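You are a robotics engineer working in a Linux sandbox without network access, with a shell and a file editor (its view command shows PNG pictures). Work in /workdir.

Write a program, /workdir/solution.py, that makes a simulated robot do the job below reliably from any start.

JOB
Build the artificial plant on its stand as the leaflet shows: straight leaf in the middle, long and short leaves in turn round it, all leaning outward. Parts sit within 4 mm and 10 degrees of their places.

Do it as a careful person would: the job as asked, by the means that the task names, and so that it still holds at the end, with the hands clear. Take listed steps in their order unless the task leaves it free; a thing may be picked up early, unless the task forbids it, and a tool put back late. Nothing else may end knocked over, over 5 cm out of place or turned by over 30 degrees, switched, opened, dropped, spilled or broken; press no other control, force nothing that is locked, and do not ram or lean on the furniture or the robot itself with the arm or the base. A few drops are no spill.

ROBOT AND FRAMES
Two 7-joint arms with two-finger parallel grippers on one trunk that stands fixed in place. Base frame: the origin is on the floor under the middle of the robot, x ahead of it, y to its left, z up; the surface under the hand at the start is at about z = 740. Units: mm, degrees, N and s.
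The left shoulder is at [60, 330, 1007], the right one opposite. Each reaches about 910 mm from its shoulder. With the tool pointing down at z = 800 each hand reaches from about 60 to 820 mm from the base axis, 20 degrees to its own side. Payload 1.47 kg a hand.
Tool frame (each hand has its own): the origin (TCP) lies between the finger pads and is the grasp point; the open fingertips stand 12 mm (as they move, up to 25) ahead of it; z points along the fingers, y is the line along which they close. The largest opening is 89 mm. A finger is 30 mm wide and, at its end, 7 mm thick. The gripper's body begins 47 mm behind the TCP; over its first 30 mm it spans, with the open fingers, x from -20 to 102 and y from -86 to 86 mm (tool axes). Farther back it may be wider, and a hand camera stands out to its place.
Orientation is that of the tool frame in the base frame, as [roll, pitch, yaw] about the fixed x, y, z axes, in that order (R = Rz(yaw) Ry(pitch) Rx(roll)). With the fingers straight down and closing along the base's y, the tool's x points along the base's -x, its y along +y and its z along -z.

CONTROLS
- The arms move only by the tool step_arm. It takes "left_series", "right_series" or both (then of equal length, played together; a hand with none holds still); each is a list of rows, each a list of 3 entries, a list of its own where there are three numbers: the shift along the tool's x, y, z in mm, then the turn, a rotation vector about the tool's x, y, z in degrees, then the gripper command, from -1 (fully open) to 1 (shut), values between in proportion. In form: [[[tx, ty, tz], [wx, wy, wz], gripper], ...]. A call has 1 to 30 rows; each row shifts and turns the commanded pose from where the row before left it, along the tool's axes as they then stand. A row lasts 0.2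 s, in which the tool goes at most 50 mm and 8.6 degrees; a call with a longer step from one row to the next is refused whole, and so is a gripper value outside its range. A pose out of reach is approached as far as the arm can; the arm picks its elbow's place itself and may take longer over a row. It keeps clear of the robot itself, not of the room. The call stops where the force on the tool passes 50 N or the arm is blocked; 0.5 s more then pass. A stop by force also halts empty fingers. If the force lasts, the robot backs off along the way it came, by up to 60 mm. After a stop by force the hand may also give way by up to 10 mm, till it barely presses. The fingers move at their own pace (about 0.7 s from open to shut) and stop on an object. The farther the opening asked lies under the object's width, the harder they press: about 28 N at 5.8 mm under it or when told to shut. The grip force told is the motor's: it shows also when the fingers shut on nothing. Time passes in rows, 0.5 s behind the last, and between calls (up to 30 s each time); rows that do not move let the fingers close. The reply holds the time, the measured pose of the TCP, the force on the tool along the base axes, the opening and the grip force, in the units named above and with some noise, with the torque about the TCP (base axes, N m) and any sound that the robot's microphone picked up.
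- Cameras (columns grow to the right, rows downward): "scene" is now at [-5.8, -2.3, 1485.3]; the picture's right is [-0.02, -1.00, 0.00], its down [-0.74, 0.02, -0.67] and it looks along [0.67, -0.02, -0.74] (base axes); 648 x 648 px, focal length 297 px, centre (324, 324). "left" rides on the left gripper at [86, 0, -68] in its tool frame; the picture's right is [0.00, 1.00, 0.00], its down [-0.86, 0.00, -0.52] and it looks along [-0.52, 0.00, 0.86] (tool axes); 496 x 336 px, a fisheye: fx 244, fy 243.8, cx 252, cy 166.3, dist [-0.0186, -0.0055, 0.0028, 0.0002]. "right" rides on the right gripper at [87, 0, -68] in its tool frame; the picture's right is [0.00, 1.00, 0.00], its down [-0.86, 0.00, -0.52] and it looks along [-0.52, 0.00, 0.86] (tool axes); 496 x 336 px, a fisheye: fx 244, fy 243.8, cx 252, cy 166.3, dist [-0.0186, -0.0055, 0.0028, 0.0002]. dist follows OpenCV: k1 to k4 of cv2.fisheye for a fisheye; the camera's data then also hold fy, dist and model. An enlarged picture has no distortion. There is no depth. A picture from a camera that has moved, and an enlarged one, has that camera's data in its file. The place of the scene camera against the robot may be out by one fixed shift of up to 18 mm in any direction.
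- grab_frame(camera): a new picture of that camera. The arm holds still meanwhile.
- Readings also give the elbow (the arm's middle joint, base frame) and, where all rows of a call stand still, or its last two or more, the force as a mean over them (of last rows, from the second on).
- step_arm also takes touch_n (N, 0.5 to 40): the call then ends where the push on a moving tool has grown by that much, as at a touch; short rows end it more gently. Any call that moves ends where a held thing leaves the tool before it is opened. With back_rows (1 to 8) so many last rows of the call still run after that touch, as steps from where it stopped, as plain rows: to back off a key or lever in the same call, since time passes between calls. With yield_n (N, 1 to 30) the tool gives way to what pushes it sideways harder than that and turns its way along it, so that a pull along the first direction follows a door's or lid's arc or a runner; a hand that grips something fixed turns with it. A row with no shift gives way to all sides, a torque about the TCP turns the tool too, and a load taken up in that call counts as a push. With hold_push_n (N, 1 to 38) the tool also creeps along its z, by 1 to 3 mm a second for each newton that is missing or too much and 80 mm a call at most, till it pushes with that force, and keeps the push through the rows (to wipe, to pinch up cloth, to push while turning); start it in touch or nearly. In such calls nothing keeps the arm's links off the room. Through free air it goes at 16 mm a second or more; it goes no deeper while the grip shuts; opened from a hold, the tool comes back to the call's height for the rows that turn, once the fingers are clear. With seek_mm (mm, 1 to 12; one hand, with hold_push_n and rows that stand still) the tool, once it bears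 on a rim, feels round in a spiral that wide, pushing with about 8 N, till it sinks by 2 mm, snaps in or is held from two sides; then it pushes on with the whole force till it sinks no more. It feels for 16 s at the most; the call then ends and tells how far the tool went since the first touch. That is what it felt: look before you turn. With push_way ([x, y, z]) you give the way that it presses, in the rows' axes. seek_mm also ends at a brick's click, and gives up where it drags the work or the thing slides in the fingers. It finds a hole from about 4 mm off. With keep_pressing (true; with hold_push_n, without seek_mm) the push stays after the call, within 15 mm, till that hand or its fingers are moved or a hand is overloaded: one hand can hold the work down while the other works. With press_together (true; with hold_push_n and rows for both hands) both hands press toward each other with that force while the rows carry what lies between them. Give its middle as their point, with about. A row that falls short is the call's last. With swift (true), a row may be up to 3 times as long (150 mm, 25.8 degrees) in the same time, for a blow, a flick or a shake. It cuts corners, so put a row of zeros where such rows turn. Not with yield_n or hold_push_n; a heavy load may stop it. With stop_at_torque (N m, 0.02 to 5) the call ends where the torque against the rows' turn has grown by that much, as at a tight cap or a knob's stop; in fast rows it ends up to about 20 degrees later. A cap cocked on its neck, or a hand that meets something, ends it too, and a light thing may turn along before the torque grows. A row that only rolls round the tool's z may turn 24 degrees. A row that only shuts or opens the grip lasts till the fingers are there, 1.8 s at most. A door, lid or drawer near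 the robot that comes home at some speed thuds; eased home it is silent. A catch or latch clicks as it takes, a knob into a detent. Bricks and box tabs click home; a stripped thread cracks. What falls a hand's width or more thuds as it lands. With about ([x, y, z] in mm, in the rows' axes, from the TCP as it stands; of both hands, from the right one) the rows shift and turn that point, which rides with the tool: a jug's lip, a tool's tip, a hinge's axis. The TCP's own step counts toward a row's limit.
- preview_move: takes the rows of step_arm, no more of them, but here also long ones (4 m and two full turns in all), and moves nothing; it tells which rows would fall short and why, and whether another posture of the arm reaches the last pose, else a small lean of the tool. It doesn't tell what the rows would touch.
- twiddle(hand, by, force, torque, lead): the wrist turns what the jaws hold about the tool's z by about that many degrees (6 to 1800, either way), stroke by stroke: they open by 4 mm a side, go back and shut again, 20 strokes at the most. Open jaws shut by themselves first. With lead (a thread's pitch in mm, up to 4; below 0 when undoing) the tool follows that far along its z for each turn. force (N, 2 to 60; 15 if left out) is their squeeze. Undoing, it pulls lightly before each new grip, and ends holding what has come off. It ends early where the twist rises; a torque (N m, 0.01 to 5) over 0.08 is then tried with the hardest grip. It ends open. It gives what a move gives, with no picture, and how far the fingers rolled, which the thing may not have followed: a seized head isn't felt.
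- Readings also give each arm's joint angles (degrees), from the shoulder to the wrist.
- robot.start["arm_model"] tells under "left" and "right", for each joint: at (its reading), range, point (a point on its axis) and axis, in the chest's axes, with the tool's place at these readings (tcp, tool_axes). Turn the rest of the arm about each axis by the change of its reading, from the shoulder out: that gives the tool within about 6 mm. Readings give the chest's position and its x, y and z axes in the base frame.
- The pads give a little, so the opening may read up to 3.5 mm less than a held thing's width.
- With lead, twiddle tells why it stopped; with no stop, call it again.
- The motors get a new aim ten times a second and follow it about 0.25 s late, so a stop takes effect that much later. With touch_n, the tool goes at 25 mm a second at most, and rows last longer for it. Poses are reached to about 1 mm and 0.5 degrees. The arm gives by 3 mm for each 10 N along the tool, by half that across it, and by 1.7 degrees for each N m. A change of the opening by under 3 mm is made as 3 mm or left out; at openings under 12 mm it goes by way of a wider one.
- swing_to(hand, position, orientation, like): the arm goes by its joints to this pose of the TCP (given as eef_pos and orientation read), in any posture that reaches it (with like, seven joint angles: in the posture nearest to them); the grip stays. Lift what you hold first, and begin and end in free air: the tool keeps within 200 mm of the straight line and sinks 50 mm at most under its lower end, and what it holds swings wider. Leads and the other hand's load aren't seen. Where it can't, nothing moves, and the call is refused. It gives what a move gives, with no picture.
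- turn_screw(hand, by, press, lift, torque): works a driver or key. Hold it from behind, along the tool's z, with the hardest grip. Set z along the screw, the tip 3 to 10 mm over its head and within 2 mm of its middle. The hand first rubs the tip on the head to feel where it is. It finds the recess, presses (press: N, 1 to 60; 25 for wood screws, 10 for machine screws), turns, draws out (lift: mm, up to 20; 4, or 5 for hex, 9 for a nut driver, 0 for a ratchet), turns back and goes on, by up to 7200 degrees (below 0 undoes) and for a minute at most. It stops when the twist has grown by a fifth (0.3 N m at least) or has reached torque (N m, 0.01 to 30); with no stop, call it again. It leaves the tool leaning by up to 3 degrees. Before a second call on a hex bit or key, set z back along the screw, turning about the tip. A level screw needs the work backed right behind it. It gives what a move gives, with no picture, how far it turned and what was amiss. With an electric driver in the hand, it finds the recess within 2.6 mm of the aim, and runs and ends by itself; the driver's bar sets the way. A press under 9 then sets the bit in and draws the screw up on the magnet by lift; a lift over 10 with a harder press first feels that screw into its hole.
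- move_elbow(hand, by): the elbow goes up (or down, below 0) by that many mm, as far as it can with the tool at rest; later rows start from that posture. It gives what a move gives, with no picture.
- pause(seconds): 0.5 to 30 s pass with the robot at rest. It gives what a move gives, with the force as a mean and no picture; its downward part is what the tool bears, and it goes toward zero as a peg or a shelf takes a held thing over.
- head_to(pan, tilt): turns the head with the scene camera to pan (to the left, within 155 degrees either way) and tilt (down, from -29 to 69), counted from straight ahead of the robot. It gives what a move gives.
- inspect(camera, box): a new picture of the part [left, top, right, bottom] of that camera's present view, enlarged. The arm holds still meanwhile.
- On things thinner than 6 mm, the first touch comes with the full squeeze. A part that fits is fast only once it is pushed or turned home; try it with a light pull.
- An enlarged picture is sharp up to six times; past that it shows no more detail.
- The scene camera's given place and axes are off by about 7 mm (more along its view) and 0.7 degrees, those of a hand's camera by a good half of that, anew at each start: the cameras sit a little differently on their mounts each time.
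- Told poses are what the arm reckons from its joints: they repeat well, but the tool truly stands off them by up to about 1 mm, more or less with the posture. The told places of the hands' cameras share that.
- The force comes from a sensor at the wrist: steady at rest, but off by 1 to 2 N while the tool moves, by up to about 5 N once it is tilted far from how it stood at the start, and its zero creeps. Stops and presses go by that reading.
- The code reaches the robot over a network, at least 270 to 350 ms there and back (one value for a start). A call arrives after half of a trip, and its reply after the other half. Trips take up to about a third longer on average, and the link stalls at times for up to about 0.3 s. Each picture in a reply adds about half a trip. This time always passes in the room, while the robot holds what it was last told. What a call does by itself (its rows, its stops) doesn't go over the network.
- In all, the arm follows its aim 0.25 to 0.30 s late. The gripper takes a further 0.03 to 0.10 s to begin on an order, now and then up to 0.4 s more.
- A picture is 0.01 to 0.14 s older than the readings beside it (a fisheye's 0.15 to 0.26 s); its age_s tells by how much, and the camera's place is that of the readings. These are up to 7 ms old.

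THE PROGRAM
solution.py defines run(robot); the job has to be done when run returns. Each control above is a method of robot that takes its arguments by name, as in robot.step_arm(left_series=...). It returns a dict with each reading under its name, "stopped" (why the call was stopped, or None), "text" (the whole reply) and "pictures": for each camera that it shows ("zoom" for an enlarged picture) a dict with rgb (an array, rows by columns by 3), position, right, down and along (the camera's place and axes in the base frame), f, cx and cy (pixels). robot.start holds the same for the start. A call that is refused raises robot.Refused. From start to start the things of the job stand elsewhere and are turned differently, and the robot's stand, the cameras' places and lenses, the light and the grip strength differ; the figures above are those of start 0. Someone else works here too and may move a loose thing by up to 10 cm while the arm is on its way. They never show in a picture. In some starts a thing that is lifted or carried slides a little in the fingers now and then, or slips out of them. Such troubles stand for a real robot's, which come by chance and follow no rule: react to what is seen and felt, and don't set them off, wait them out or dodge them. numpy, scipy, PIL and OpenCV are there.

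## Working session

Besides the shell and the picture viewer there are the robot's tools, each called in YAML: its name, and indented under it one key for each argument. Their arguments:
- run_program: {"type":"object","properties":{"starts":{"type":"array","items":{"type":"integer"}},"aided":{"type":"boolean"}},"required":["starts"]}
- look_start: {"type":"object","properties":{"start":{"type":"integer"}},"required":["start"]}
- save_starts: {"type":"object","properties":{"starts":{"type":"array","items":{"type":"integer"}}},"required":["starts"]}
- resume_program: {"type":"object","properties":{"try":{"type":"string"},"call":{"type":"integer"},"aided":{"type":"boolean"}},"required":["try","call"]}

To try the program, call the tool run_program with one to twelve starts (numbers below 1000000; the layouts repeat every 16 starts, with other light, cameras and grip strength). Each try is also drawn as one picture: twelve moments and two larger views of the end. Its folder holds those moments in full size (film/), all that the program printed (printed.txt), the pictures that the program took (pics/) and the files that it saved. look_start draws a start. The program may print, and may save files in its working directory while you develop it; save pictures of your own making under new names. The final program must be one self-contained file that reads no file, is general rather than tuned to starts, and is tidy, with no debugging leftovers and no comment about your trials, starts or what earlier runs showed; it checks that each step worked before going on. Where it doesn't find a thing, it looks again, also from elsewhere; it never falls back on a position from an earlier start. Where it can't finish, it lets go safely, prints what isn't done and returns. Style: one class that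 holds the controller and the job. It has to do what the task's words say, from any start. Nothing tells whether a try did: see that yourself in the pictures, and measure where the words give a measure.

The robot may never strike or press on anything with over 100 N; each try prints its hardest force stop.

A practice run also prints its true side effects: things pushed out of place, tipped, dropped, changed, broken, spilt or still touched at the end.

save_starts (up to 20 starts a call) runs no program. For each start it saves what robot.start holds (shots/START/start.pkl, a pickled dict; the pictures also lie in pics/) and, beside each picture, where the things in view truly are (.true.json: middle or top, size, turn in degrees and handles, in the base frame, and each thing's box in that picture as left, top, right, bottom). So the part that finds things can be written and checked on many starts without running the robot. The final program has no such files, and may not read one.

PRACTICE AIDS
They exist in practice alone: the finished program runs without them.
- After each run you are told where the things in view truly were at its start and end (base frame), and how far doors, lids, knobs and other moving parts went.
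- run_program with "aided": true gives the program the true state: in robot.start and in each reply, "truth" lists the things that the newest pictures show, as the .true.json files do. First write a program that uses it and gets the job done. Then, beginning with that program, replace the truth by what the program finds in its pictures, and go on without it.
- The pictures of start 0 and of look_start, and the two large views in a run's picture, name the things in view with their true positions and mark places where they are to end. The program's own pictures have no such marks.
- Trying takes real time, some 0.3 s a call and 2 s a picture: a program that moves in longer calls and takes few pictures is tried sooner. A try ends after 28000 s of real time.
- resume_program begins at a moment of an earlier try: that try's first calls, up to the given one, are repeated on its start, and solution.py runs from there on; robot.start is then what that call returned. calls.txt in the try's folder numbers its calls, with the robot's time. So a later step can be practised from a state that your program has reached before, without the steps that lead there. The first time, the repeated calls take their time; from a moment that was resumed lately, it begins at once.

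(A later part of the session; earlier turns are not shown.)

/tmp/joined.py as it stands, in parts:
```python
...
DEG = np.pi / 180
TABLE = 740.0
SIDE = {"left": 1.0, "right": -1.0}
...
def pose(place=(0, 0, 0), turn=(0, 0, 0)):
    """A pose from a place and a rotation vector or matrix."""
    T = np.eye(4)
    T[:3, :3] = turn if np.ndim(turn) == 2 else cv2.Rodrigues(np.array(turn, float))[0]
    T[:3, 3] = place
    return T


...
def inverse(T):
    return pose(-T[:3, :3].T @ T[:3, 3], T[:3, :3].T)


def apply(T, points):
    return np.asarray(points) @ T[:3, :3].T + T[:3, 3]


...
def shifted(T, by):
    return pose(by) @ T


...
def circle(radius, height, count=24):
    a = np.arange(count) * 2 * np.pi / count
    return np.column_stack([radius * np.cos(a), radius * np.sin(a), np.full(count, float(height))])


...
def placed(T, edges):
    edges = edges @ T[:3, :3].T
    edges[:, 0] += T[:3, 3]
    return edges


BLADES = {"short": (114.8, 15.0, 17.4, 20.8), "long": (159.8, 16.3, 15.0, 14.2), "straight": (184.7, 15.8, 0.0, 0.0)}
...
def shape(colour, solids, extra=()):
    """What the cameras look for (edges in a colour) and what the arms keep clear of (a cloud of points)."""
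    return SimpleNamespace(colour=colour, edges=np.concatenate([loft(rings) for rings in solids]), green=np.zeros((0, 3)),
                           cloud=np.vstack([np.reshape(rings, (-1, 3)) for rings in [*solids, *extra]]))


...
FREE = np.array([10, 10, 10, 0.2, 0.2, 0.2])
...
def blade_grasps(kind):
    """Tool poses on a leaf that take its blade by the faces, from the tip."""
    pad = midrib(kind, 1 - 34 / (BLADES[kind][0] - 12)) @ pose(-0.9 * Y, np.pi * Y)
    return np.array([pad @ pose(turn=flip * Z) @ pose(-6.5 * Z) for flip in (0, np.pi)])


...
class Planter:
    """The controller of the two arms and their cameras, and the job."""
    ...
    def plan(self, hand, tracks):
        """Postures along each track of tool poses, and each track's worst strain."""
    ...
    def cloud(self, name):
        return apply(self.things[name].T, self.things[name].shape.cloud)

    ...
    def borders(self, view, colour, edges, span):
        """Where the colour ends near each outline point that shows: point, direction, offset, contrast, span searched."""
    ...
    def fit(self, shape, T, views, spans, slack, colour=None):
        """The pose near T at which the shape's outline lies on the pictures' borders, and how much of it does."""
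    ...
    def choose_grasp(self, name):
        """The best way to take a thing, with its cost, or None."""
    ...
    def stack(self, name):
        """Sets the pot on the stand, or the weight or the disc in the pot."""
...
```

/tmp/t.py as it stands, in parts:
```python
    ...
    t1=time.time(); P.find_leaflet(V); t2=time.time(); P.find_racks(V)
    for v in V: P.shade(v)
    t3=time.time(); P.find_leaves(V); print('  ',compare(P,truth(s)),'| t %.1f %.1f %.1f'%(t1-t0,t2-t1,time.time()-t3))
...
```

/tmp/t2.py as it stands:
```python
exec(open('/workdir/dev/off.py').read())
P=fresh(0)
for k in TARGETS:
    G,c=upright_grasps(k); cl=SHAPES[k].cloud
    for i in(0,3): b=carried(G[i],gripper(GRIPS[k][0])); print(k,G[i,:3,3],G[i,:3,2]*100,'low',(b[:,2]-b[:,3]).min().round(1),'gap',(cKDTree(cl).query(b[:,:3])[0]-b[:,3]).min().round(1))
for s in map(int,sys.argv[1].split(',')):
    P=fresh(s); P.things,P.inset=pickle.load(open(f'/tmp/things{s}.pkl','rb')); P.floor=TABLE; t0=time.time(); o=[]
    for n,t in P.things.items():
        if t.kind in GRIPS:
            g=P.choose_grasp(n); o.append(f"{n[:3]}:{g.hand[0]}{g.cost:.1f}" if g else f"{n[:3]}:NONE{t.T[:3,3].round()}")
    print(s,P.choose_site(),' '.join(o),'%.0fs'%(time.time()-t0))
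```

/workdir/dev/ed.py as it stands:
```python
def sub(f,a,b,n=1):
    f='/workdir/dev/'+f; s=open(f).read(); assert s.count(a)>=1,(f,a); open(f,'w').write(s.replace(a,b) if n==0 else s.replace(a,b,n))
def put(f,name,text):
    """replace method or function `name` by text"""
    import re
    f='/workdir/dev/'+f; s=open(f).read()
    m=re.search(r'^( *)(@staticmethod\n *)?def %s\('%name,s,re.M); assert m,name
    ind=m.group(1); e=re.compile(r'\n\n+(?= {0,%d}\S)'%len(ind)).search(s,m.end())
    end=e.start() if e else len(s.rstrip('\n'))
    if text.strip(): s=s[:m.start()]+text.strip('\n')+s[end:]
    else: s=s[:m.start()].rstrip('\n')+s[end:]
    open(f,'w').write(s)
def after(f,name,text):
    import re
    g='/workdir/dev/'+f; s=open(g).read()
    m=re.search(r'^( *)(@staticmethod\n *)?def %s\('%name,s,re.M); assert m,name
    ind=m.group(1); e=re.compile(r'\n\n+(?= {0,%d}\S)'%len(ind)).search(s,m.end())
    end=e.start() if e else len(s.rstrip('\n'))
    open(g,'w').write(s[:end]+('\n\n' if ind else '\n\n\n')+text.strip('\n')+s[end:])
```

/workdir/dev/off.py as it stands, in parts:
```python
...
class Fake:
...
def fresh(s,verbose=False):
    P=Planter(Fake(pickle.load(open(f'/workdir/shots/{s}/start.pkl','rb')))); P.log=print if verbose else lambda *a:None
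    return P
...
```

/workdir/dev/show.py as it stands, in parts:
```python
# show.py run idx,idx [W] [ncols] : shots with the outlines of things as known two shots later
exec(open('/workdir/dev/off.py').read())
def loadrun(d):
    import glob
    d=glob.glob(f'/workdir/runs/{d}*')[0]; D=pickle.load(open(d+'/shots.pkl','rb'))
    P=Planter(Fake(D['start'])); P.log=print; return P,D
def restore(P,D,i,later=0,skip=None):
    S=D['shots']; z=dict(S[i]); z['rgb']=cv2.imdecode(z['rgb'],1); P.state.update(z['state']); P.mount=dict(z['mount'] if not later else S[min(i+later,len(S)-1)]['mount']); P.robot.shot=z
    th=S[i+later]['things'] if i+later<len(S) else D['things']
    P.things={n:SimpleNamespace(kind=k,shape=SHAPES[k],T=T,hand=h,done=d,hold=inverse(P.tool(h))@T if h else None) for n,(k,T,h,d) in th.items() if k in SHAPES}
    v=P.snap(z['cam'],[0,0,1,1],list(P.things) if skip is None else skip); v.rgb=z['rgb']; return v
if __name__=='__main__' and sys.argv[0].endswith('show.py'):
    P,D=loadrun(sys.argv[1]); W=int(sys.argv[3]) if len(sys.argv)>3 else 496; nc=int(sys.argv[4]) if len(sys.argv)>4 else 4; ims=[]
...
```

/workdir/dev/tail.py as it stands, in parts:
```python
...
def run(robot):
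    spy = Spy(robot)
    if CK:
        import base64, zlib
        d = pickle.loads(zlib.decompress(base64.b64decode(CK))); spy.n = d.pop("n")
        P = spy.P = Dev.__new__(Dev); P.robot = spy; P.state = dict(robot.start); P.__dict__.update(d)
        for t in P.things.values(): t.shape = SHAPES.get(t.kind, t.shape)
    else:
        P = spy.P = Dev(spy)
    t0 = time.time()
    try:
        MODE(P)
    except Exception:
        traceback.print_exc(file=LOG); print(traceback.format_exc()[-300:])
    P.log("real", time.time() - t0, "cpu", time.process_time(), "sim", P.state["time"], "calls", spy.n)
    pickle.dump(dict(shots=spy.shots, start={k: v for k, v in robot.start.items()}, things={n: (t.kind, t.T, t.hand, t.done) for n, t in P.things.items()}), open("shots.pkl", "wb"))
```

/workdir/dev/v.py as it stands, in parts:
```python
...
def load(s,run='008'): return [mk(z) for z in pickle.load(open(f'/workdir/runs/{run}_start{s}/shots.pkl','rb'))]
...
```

View /tmp/s.png

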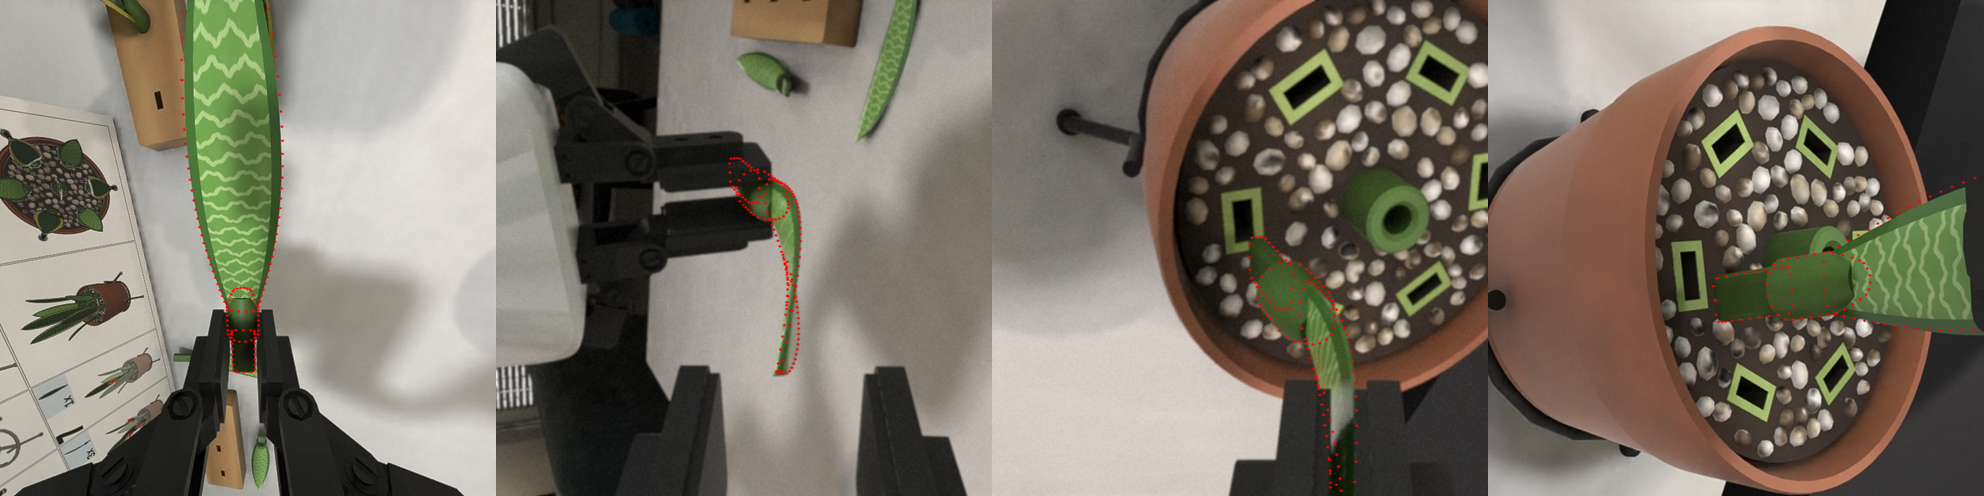

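```bash
cd /workdir/dev; export OMP_NUM_THREADS=1 OPENBLAS_NUM_THREADS=1; python - <<'E'
exec(open('ed.py').read())
sub('show.py',"P=Planter(Fake(D['start'])); P.log=print; return P,D","P=fresh(int(d.split('start')[-1])%16); P.white=D.get('white',P.white); P.log=print; return P,D")
sub('tail.py',"dict(shots=spy.shots, start={k: v for k, v in robot.start.items()},","dict(shots=spy.shots, white=P.white, start={k: v for k, v in robot.start.items()},")
E
python show.py 014 0++++++,1+++++,2++++,3+++,4++,5+,13r,19+ 496 4; ./lg 014 all | grep -A8 '== insert' | cut -c1-170
```

```text
== insert [short leaf 1 1] @ 248
 #249 step r 14 [ 409.5 66.1 1044.9] [ 44 37 4 50 4 116 103] w 4.4 F [ 0.1 0. -0.6] off 1.04 0.41 
 #250 step r 3 [409.6 66.5 989.8] [ 44 34 4 64 4 105 102] w 4.4 F [ 0. 0. -0.1] off 1.33 0.33 
 #251 step l 20 [453.4 158.2 953.4] [ -9 16 8 112 44 92 -90] w 30.8 F [-0.5 -0.1 -0.3] off 2.30 0.25 
 #252 shot 12 left
 #253 shot 13 right
 #254 shot 14 left
disc [[0.73 [-0.7 -0.5 -0.3] -0.05] [0.81 [ 0.4 0.5 -0.1] 0.01]]
refit short leaf 1 2 0.48 [-5.2 5. -1. ] 5.09
```

View /tmp/s.png

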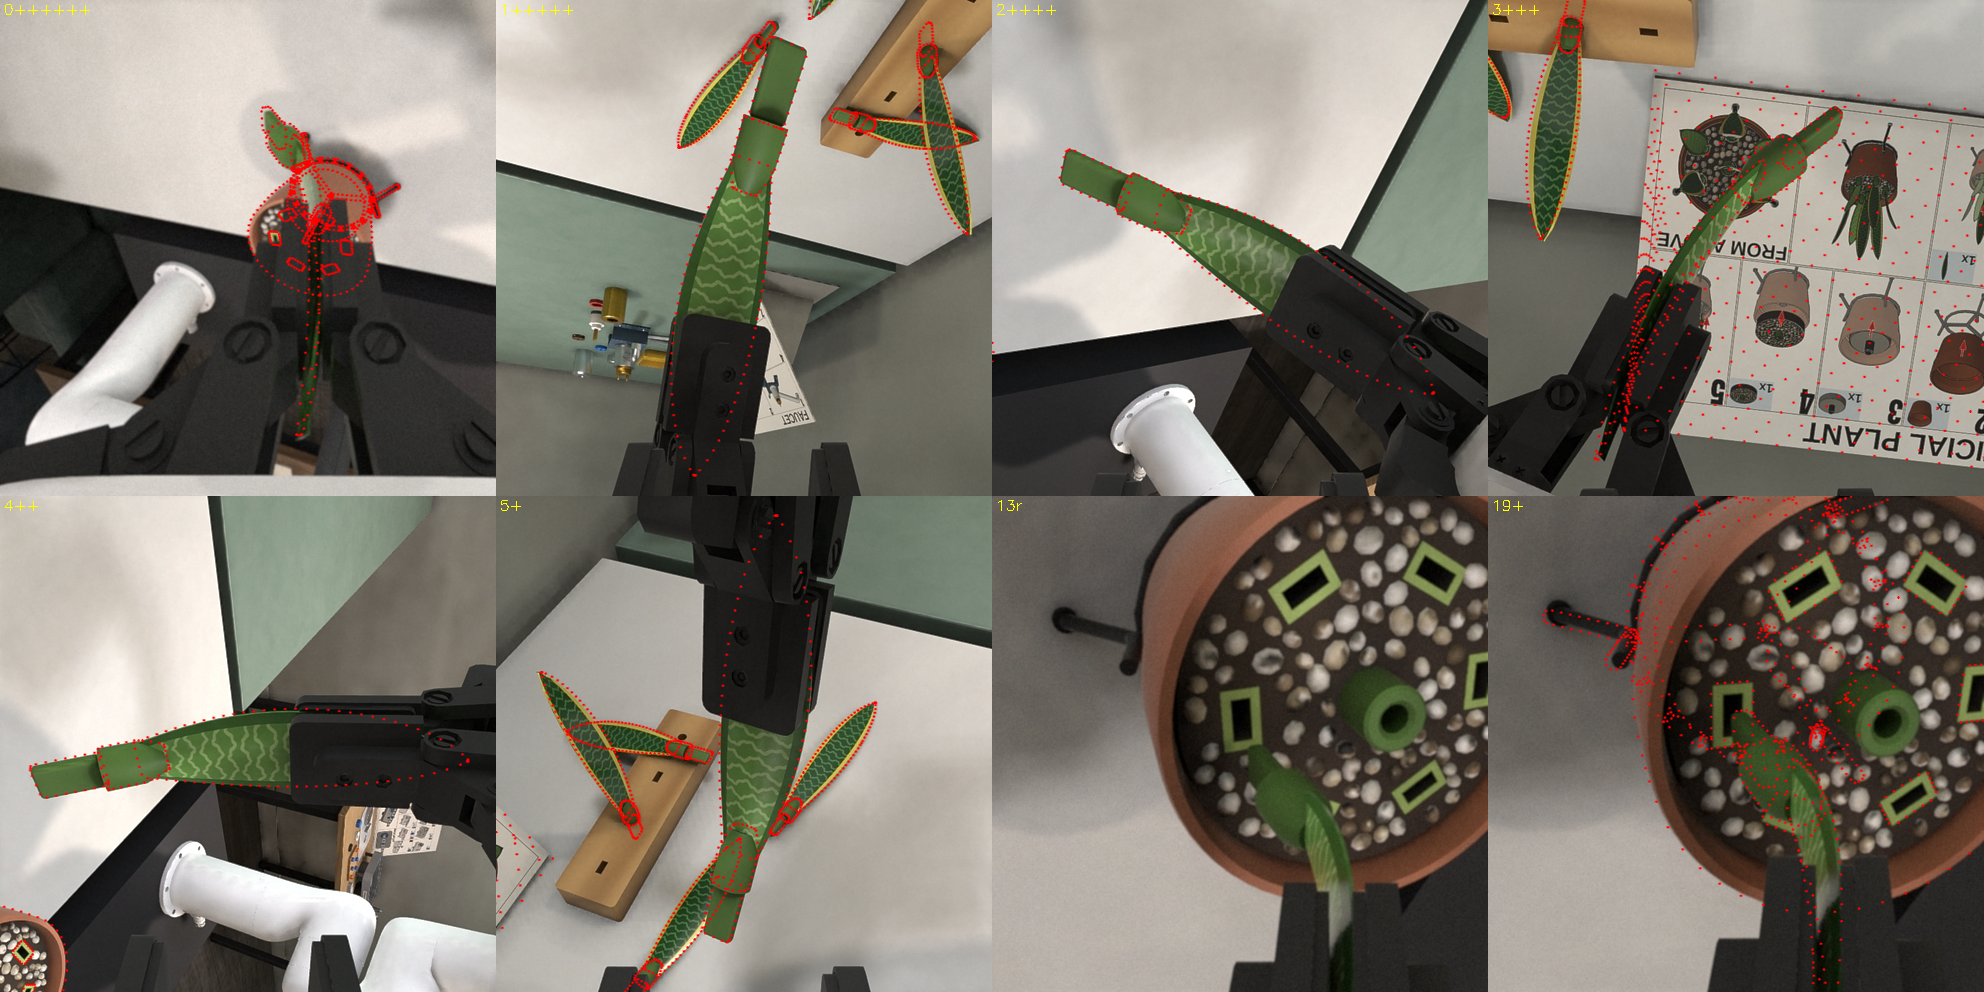

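```bash
cd /workdir/dev; export OMP_NUM_THREADS=1 OPENBLAS_NUM_THREADS=1; cat > /tmp/a.py <<'E'
exec(open('/workdir/dev/show.py').read())
np.set_printoptions(precision=2)
P,D=loadrun('014'); n='short leaf 1'; R=[]
for i in (1,2,3,4,5,7,8,9,10,11):
    v=restore(P,D,i,skip=[n]); t=P.things[n]; T,m=P.fit(t.shape,t.T,[v],[3,2,1,1,.5,.5],FREE/3)
    f=P.borders(v,'green',placed(T,t.shape.edges),1.2); f=f[f[:,7]>.6]; I=inverse(T)
    R.append(np.c_[apply(I,f[:,:3]),f[:,3:6]@I[:3,:3].T,f[:,6]]); print(i,round(m,2),(inverse(t.T)@T)[:3,3],end='; ')
R=np.vstack(R); print()
for lo,hi in((-24,-22.9),(-22.9,-12),(-12,-.1),(.1,13),(15,22),(22,35),(35,50),(50,70),(70,120)):
    k=(R[:,2]>lo)&(R[:,2]<hi); A=R[k,3:6]; o=[]
    for d in(X,-X,Y,-Y,-Z):
        j=A@d>.75; o.append('%5.2f(%3d)'%(np.median(R[k,6][j]),j.sum()) if j.sum()>2 else '     -    ')
    print(lo,hi,*o)
P=fresh(0)
for site in((355,0),(320,0),(355,60),(400,0)):
  for kind in BLADES:
    for hand in SIDE:
        o=''
        for a in np.arange(0,360,30)*DEG:
            S=pose([*site,867],a*Z)@(pose(40*X,-90*DEG*Z) if kind!='straight' else pose(18*Z,-90*DEG*Z))
            tools=S@blade_grasps(kind); c=P.plan(hand,np.stack([tools,shifted(tools,55*Z),tools@pose(-62*Z)],1))[1].min()
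            o+=' %4.1f'%c
        print(site,kind[:4],hand[0],o)
E
python /tmp/a.py
```

```text
1 0.44 [ 1.25 -2.17 -1.17]; 2 0.43 [-0.19 -2.46 -1.37]; 3 0.43 [-0.15  0.02 -1.06]; 4 0.39 [-0.81 -2.68 -1.48]; 5 0.42 [ 0.64 -1.79 -1.38]; 7 0.4 [ 0.12 -0.65 -0.05]; 8 0.4 [-1.59 -2.15 -1.09]; 9 0.41 [ 1.05 -0.51 -1.18]; 10 0.41 [-1.01 -1.12 -0.39]; 11 0.41 [-0.23 -2.1  -1.2 ]; 
-24 -22.9 -0.05(  3) -0.01(  6) -0.00( 12)      -     -0.03( 28)
-22.9 -12 -0.05( 21) -0.10( 20) -0.20(  6) -0.00(  6)      -    
-12 -0.1 -0.04( 28) -0.04( 28) -0.17(  4) -0.07(  8)      -    
0.1 13 -0.01( 37) -0.01( 41) -0.03( 10)  0.01(  6)  0.74(  3)
15 22 -0.17( 23) -0.14( 23)  0.25(  8) -0.17(  6)      -    
22 35 -0.19( 28) -0.05( 19)  0.02(  9)  0.69(  7)      -    
35 50  0.02( 33)  0.02( 27)  0.01( 10)  0.03( 10)      -    
50 70  0.12( 30)  0.02( 31) -0.21(  5) -0.15( 12)      -    
70 120 -0.09(  4)  0.04( 15)  0.05(  8)  0.34( 28)      -    
(355, 0) shor l   0.2  0.2  0.3  0.8  1.6  1.5  0.8  0.4  0.2  0.3  0.4  0.4
(355, 0) shor r   0.2  0.4  0.4  0.3  0.2  0.4  0.8  1.5  1.6  0.8  0.3  0.2
(355, 0) long l   0.1  0.1  0.2  0.4  0.6  0.6  0.4  0.3  0.2  0.2  0.2  0.2
(355, 0) long r   0.1  0.2  0.2  0.2  0.2  0.3  0.4  0.6  0.6  0.4  0.2  0.1
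(355, 0) stra l   0.1  0.1  0.1  0.1  0.1  0.1  0.1  0.1  0.1  0.1  0.1  0.1
(355, 0) stra r   0.1  0.1  0.1  0.1  0.1  0.1  0.1  0.1  0.1  0.1  0.1  0.1
(320, 0) shor l   0.1  0.2  0.4  1.1  1.9  1.6  0.8  0.4  0.2  0.2  0.3  0.2
(320, 0) shor r   0.1  0.2  0.3  0.2  0.2  0.4  0.8  1.6  1.9  1.1  0.4  0.2
(320, 0) long l   0.1  0.2  0.3  0.5  0.7  0.7  0.5  0.3  0.2  0.2  0.2  0.1
(320, 0) long r   0.1  0.1  0.2  0.2  0.2  0.3  0.5  0.7  0.7  0.5  0.3  0.2
(320, 0) stra l   0.1  0.1  0.1  0.1  0.2  0.1  0.1  0.1  0.1  0.1  0.2  0.2
(320, 0) stra r   0.1  0.2  0.2  0.1  0.1  0.1  0.1  0.1  0.2  0.1  0.1  0.1
(355, 60) shor l   0.1  0.2  0.4  0.9  2.0  2.1  1.1  0.5  0.3  0.2  0.2  0.2
(355, 60) shor r   0.3  inf  inf  0.7  0.3  0.3  0.5  1.0  1.3  0.7  0.3  0.1
(355, 60) long l   0.1  0.2  0.3  0.5  0.8  0.8  0.6  0.4  0.2  0.1  0.1  0.1
(355, 60) long r   0.2  0.5  0.6  0.4  0.2  0.2  0.3  0.4  0.4  0.3  0.2  0.1
(355, 60) stra l   0.2  0.2  0.2  0.2  0.2  0.2  0.2  0.2  0.2  0.2  0.2  0.2
(355, 60) stra r   0.1  0.1  0.1  0.1  0.1  0.1  0.1  0.1  0.1  0.1  0.1  0.1
(400, 0) shor l   0.3  0.1  0.3  0.6  1.2  1.3  0.7  0.3  0.2  0.3  1.1  1.2
(400, 0) shor r   0.3  1.2  1.1  0.3  0.2  0.3  0.7  1.3  1.2  0.6  0.3  0.1
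(400, 0) long l   0.2  0.1  0.2  0.3  0.5  0.5  0.4  0.2  0.2  0.2  0.4  0.4
(400, 0) long r   0.2  0.4  0.4  0.2  0.2  0.2  0.4  0.5  0.5  0.3  0.2  0.1
(400, 0) stra l   0.1  0.1  0.1  0.1  0.1  0.1  0.1  0.1  0.1  0.1  0.1  0.1
(400, 0) stra r   0.1  0.1  0.1  0.1  0.1  0.1  0.1  0.1  0.1  0.1  0.1  0.1
```

```bash
cd /workdir/dev; export OMP_NUM_THREADS=1 OPENBLAS_NUM_THREADS=1; sed -i 's/P.shade(v)/P.shade(v,())/' /tmp/t.py; (python /tmp/t.py 0,1,2,3,5,7 > /tmp/o1 2>&1; python /tmp/t2.py 0,1,2,3,5,7 | tail -6 >> /tmp/o1) & (python /tmp/t.py 8,10,12,14,15 > /tmp/o2 2>&1;  python /tmp/t2.py 8,10,12,14,15 | tail -5 >> /tmp/o2); wait; cat /tmp/o1 /tmp/o2 | cut -c1-260
```

```text
0 cal 10 0.58 [ 0.8 -0.9  0.7] edge [ 263. -690.] [1058.  597.] 1.3s
   sta:23.5 pot:1.3 wei:1.0 dis:1.9 lon:1.8/-0 sho:1.3/-0 lon:2.3/1 sho:2.4/1 lon:1.6/-0 sho:1.4/0 str:7.4/1 | t 2.5 1.0 5.7
   [('leaflet', [851.0, -108.0], 4, [193.0, 420.0]), ('rack 1', [773.0, -320.0], 90, [225.0, 60.0]), ('rack 2', [804.0, 183.0], 90, [168.0, 57.0])]
1 cal 10 0.42 [ 4.1 -6.2 -0.4] edge [ 251. -642.] [1058.  648.] 1.2s
   sta:23.0 pot:1.3 wei:1.8 dis:1.9 lon:1.7/-0 sho:2.6/0 lon:1.0/1 sho:1.9/-1 lon:2.2/0 sho:0.9/0 str:2.6/0 | t 2.5 1.0 5.2
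   [('leaflet', [827.0, 6.0], 0, [193.0, 420.0]), ('rack 1', [725.0, -268.0], 90, [225.0, 54.0]), ('rack 2', [758.0, 262.0], 81, [171.0, 58.0])]
2 cal 10 0.39 [ 9.8 -5.2 -1.2] edge [ 248. -639.] [1058.  645.] 1.2s
   sta:0.6 pot:0.5 wei:0.5 dis:0.6 lon:0.9/0 sho:2.0/0 lon:0.9/1 sho:1.5/-0 MISS long [693.0, -367.0, 755.0] tilt90 sho:0.1/-0 str:0.5/0 | t 2.5 1.1 6.7
   [('leaflet', [827.0, -30.0], 0, [193.0, 420.0]), ('rack 1', [724.0, -272.0], 90, [225.0, 57.0]), ('rack 2', [754.0, 234.0], 90, [168.0, 57.0])]
3 cal 10 0.67 [-5.9  2.6  0.5] edge [ 248. -552.] [1058.  687.] 1.1s
   sta:22.1 pot:2.1 wei:2.1 dis:1.4 lon:2.0/-0 sho:1.7/-1 lon:2.4/0 sho:3.1/-1 lon:1.7/1 sho:0.6/-0 MISS straight [554.0, -323.0, 745.0] tilt92 | t 2.5 1.1 7.3
   [('leaflet', [833.0, 114.0], 0, [193.0, 420.0]), ('rack 1', [740.0, -208.0], 90, [225.0, 60.0]), ('rack 2', [752.0, 334.0], 90, [171.0, 60.0])]
5 cal 10 0.41 [5.  0.8 0.2] edge [ 251. -594.] [1058.  684.] 1.2s
   sta:22.1 pot:0.8 wei:0.2 dis:1.0 lon:0.9/-0 sho:0.5/0 lon:1.7/-0 sho:1.1/-1 MISS long [681.0, -396.0, 748.0] tilt102 sho:0.9/0 MISS straight [528.0, -370.0, 745.0] tilt92 | t 2.6 1.0 7.1
   [('leaflet', [821.0, 54.0], 0, [193.0, 420.0]), ('rack 1', [662.0, -231.0], 86, [226.0, 57.0]), ('rack 2', [757.0, 221.0], 1, [54.0, 166.0])]
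7 cal 10 0.21 [-3.3  7.  -0.2] edge [ 251. -663.] [1058.  645.] 1.2s
   sta:1.7 pot:0.7 MISS weight [541.0, 385.0, 766.0] tilt0 dis:0.8 lon:1.2/0 sho:3.3/-1 lon:0.7/0 sho:1.1/-0 lon:0.6/0 sho:0.8/0 str:3.7/2 | t 2.5 1.1 5.6
   [('leaflet', [821.0, 0.0], 0, [193.0, 420.0]), ('rack 1', [701.0, 292.0], 77, [172.0, 57.0]), ('rack 2', [724.0, -272.0], 90, [225.0, 57.0])]
0 [371. -96. 740.] dis:r0.4 pot:l0.2 wei:l0.5 sta:r0.3 str:NONE[ 943. -426.  756.] lon:r0.5 sho:NONE[922. 260. 753.] sho:l0.5 sho:l0.6 lon:r4.9 lon:r1.4 6s
1 [362.   3. 740.] dis:r0.5 pot:l0.2 wei:l1.2 sta:l0.2 lon:r1.2 str:NONE[ 826. -427.  748.] lon:r0.6 sho:l0.3 sho:l0.9 lon:r1.3 sho:NONE[820. 330. 751.] 4s
2 [353.   3. 740.] dis:r0.5 pot:l0.1 wei:l0.4 sta:r0.2 str:r1.2 lon:NONE[ 778. -285.  748.] lon:l0.5 sho:l0.6 sho:l0.5 sho:l5.0 5s
3 [353.  66. 740.] dis:l0.3 pot:l0.1 wei:l0.2 sta:r0.2 lon:r0.7 lon:r0.2 lon:r1.0 sho:NONE[933. 384. 752.] sho:NONE[710. 250. 754.] sho:l0.8 6s
5 [362.   3. 740.] dis:l0.2 pot:l0.1 wei:l0.2 sta:r0.2 lon:r1.2 sho:l0.9 lon:r0.6 sho:r0.7 lon:r2.0 sho:l4.8 7s
7 [ 353. -195.  740.] dis:l0.3 pot:l0.2 sta:l0.3 lon:r0.8 str:r1.2 sho:NONE[872. 427. 752.] sho:l0.7 lon:r0.7 lon:r4.8 sho:r0.7 5s
8 cal 8 0.36 [6.2 3.9 0.4] edge [ 251. -690.] [1058.  603.] 1.3s
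   sta:19.5 pot:2.1 wei:2.2 MISS disc [541.0, -188.0, 761.0] tilt0 lon:1.2/2 sho:3.0/0 MISS long [657.0, -204.0, 748.0] tilt102 sho:3.5/-0 lon:1.2/-1 sho:1.6/0 str:2.5/0 dis:1.5 | t 2.5 1.0 7.2
   [('leaflet', [875.0, -48.0], 0, [193.0, 420.0]), ('rack 1', [766.0, -321.0], 87, [228.0, 61.0]), ('rack 2', [803.0, 183.0], 90, [174.0, 60.0])]
10 cal 10 0.6 [ 9.9  4.6 -1.4] edge [ 251. -555.] [1058.  687.] 1.2s
   sta:23.0 pot:2.3 wei:2.1 dis:0.8 lon:2.8/-0 sho:1.8/0 lon:1.8/0 sho:2.2/-1 lon:1.5/1 sho:1.3/0 str:1.5/0 | t 2.5 1.0 5.4
   [('leaflet', [827.0, 108.0], 0, [193.0, 420.0]), ('rack 1', [708.0, -123.0], 2, [56.0, 223.0]), ('rack 2', [762.0, 362.0], 5, [56.0, 170.0])]
12 cal 9 0.59 [-4.5  1.1  2.1] edge [ 251. -657.] [1058.  657.] 1.1s
   sta:1.0 pot:1.0 wei:1.9 dis:1.0 lon:1.2/-0 sho:1.6/0 lon:0.6/0 sho:2.7/-1 lon:0.3/0 sho:3.1/-1 MISS straight [725.0, -353.0, 849.0] tilt0 | t 2.4 1.1 7.3
   [('leaflet', [809.0, -126.0], 0, [193.0, 420.0]), ('rack 1', [724.0, -270.0], 89, [229.0, 62.0]), ('rack 2', [834.0, 215.0], 4, [65.0, 174.0])]
14 cal 10 0.43 [ 0.2  6.8 -1.4] edge [ 251. -612.] [1058.  687.] 1.2s
   sta:23.4 pot:2.2 wei:2.2 dis:1.8 lon:2.7/-0 sho:3.0/0 lon:0.9/-0 sho:3.4/-1 lon:2.5/-0 sho:2.1/-0 str:1.1/1 | t 2.4 1.1 5.3
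   [('leaflet', [827.0, 18.0], 0, [193.0, 420.0]), ('rack 1', [723.0, -229.0], 80, [228.0, 59.0]), ('rack 2', [761.0, 325.0], 80, [172.0, 60.0])]
15 cal 10 0.61 [-7.   2.8 -0.4] edge [ 251. -555.] [1058.  687.] 1.2s
   sta:1.6 pot:1.3 wei:0.8 dis:0.7 lon:0.9/-0 sho:1.5/0 lon:1.6/-0 MISS short [697.0, 378.0, 751.0] tilt110 lon:0.8/0 sho:1.4/-0 str:1.8/-0 | t 2.6 1.0 7.5
   [('leaflet', [821.0, 102.0], 0, [193.0, 420.0]), ('rack 1', [752.0, 334.0], 90, [171.0, 60.0]), ('rack 2', [757.0, -190.0], 3, [60.0, 226.0])]
8 [362.   3. 740.] dis:l0.2 pot:l0.2 wei:l0.8 sta:r0.2 str:r2.4 lon:r1.1 lon:r0.8 sho:l0.4 sho:r3.7 sho:l2.9 6s
10 [362.   3. 740.] dis:l0.2 pot:l0.1 wei:l0.3 sta:l0.2 str:r1.1 lon:r1.2 lon:NONE[615.  50. 750.] lon:r0.9 sho:l3.3 sho:l1.0 sho:l5.1 7s
12 [362.   3. 740.] dis:l0.2 pot:l0.1 wei:l0.6 sta:l0.2 lon:r0.4 sho:l0.6 lon:NONE[ 671. -290.  752.] sho:l4.8 lon:r2.7 sho:l4.7 6s
14 [362.   3. 740.] dis:r0.4 pot:l0.1 wei:l0.9 sta:r0.2 str:r3.4 lon:l1.5 lon:l0.9 sho:l1.6 sho:l0.3 lon:r3.2 sho:l5.1 5s
15 [353.  30. 740.] dis:l0.2 pot:l0.2 wei:l0.2 sta:r0.2 str:r0.8 lon:r0.7 lon:r2.6 sho:l1.0 sho:l0.9 lon:r4.8 6s
```

```bash
cd /workdir/dev; export OMP_NUM_THREADS=1 OPENBLAS_NUM_THREADS=1; cat > /tmp/plan.py <<'E'
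exec(open('/workdir/dev/off.py').read())
def topview(P,label,marks=(),k=.62):
    im=np.full((int(640*k),int(1300*k),3),255,np.uint8)
    px=lambda p:(int((650-p[1])*k),int((1040-p[0])*k))
    for h in SIDE.values():
        for r in(712,800): cv2.circle(im,px([60,330*h]),int(r*k),(200,200,200),1)
    for n,t in sorted(P.things.items(),key=lambda e:P.cloud(e[0])[:,2].mean()):
        c=P.cloud(n)
        for i,p in enumerate(c):
            col={'rack':(60,150,210),'pot':(60,60,200),'leaflet':(190,190,190)}.get(t.kind,(80,80,80))
            if t.kind in BLADES: col=(0,0,0) if t.shape.cloud[i,2]<22 and i<len(c)-330 else (255,0,255) if n in marks else (0,int(np.clip(140+(p[2]-740)*3,0,255)),0)
            cv2.circle(im,px(p),1,col,-1)
    cv2.putText(im,label,(3,16),0,.6,(0,0,0),2); return im
if __name__=='__main__' and sys.argv[0].endswith('plan.py'):
  ims=[]
  for s in map(int,sys.argv[1].split(',')):
    P=fresh(s); P.things,P.inset=pickle.load(open(f'/tmp/things{s}.pkl','rb')); P.floor=TABLE
    ims.append(topview(P,str(s),[n for n,t in P.things.items() if t.kind in BLADES and not P.choose_grasp(n)]))
  cv2.imwrite('/tmp/s.png',np.vstack([np.hstack(ims[i:i+2]) for i in range(0,len(ims),2)]))
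E
python /tmp/plan.py 0,1,2,3,7,10,12,8
```

```text
(no output)
```

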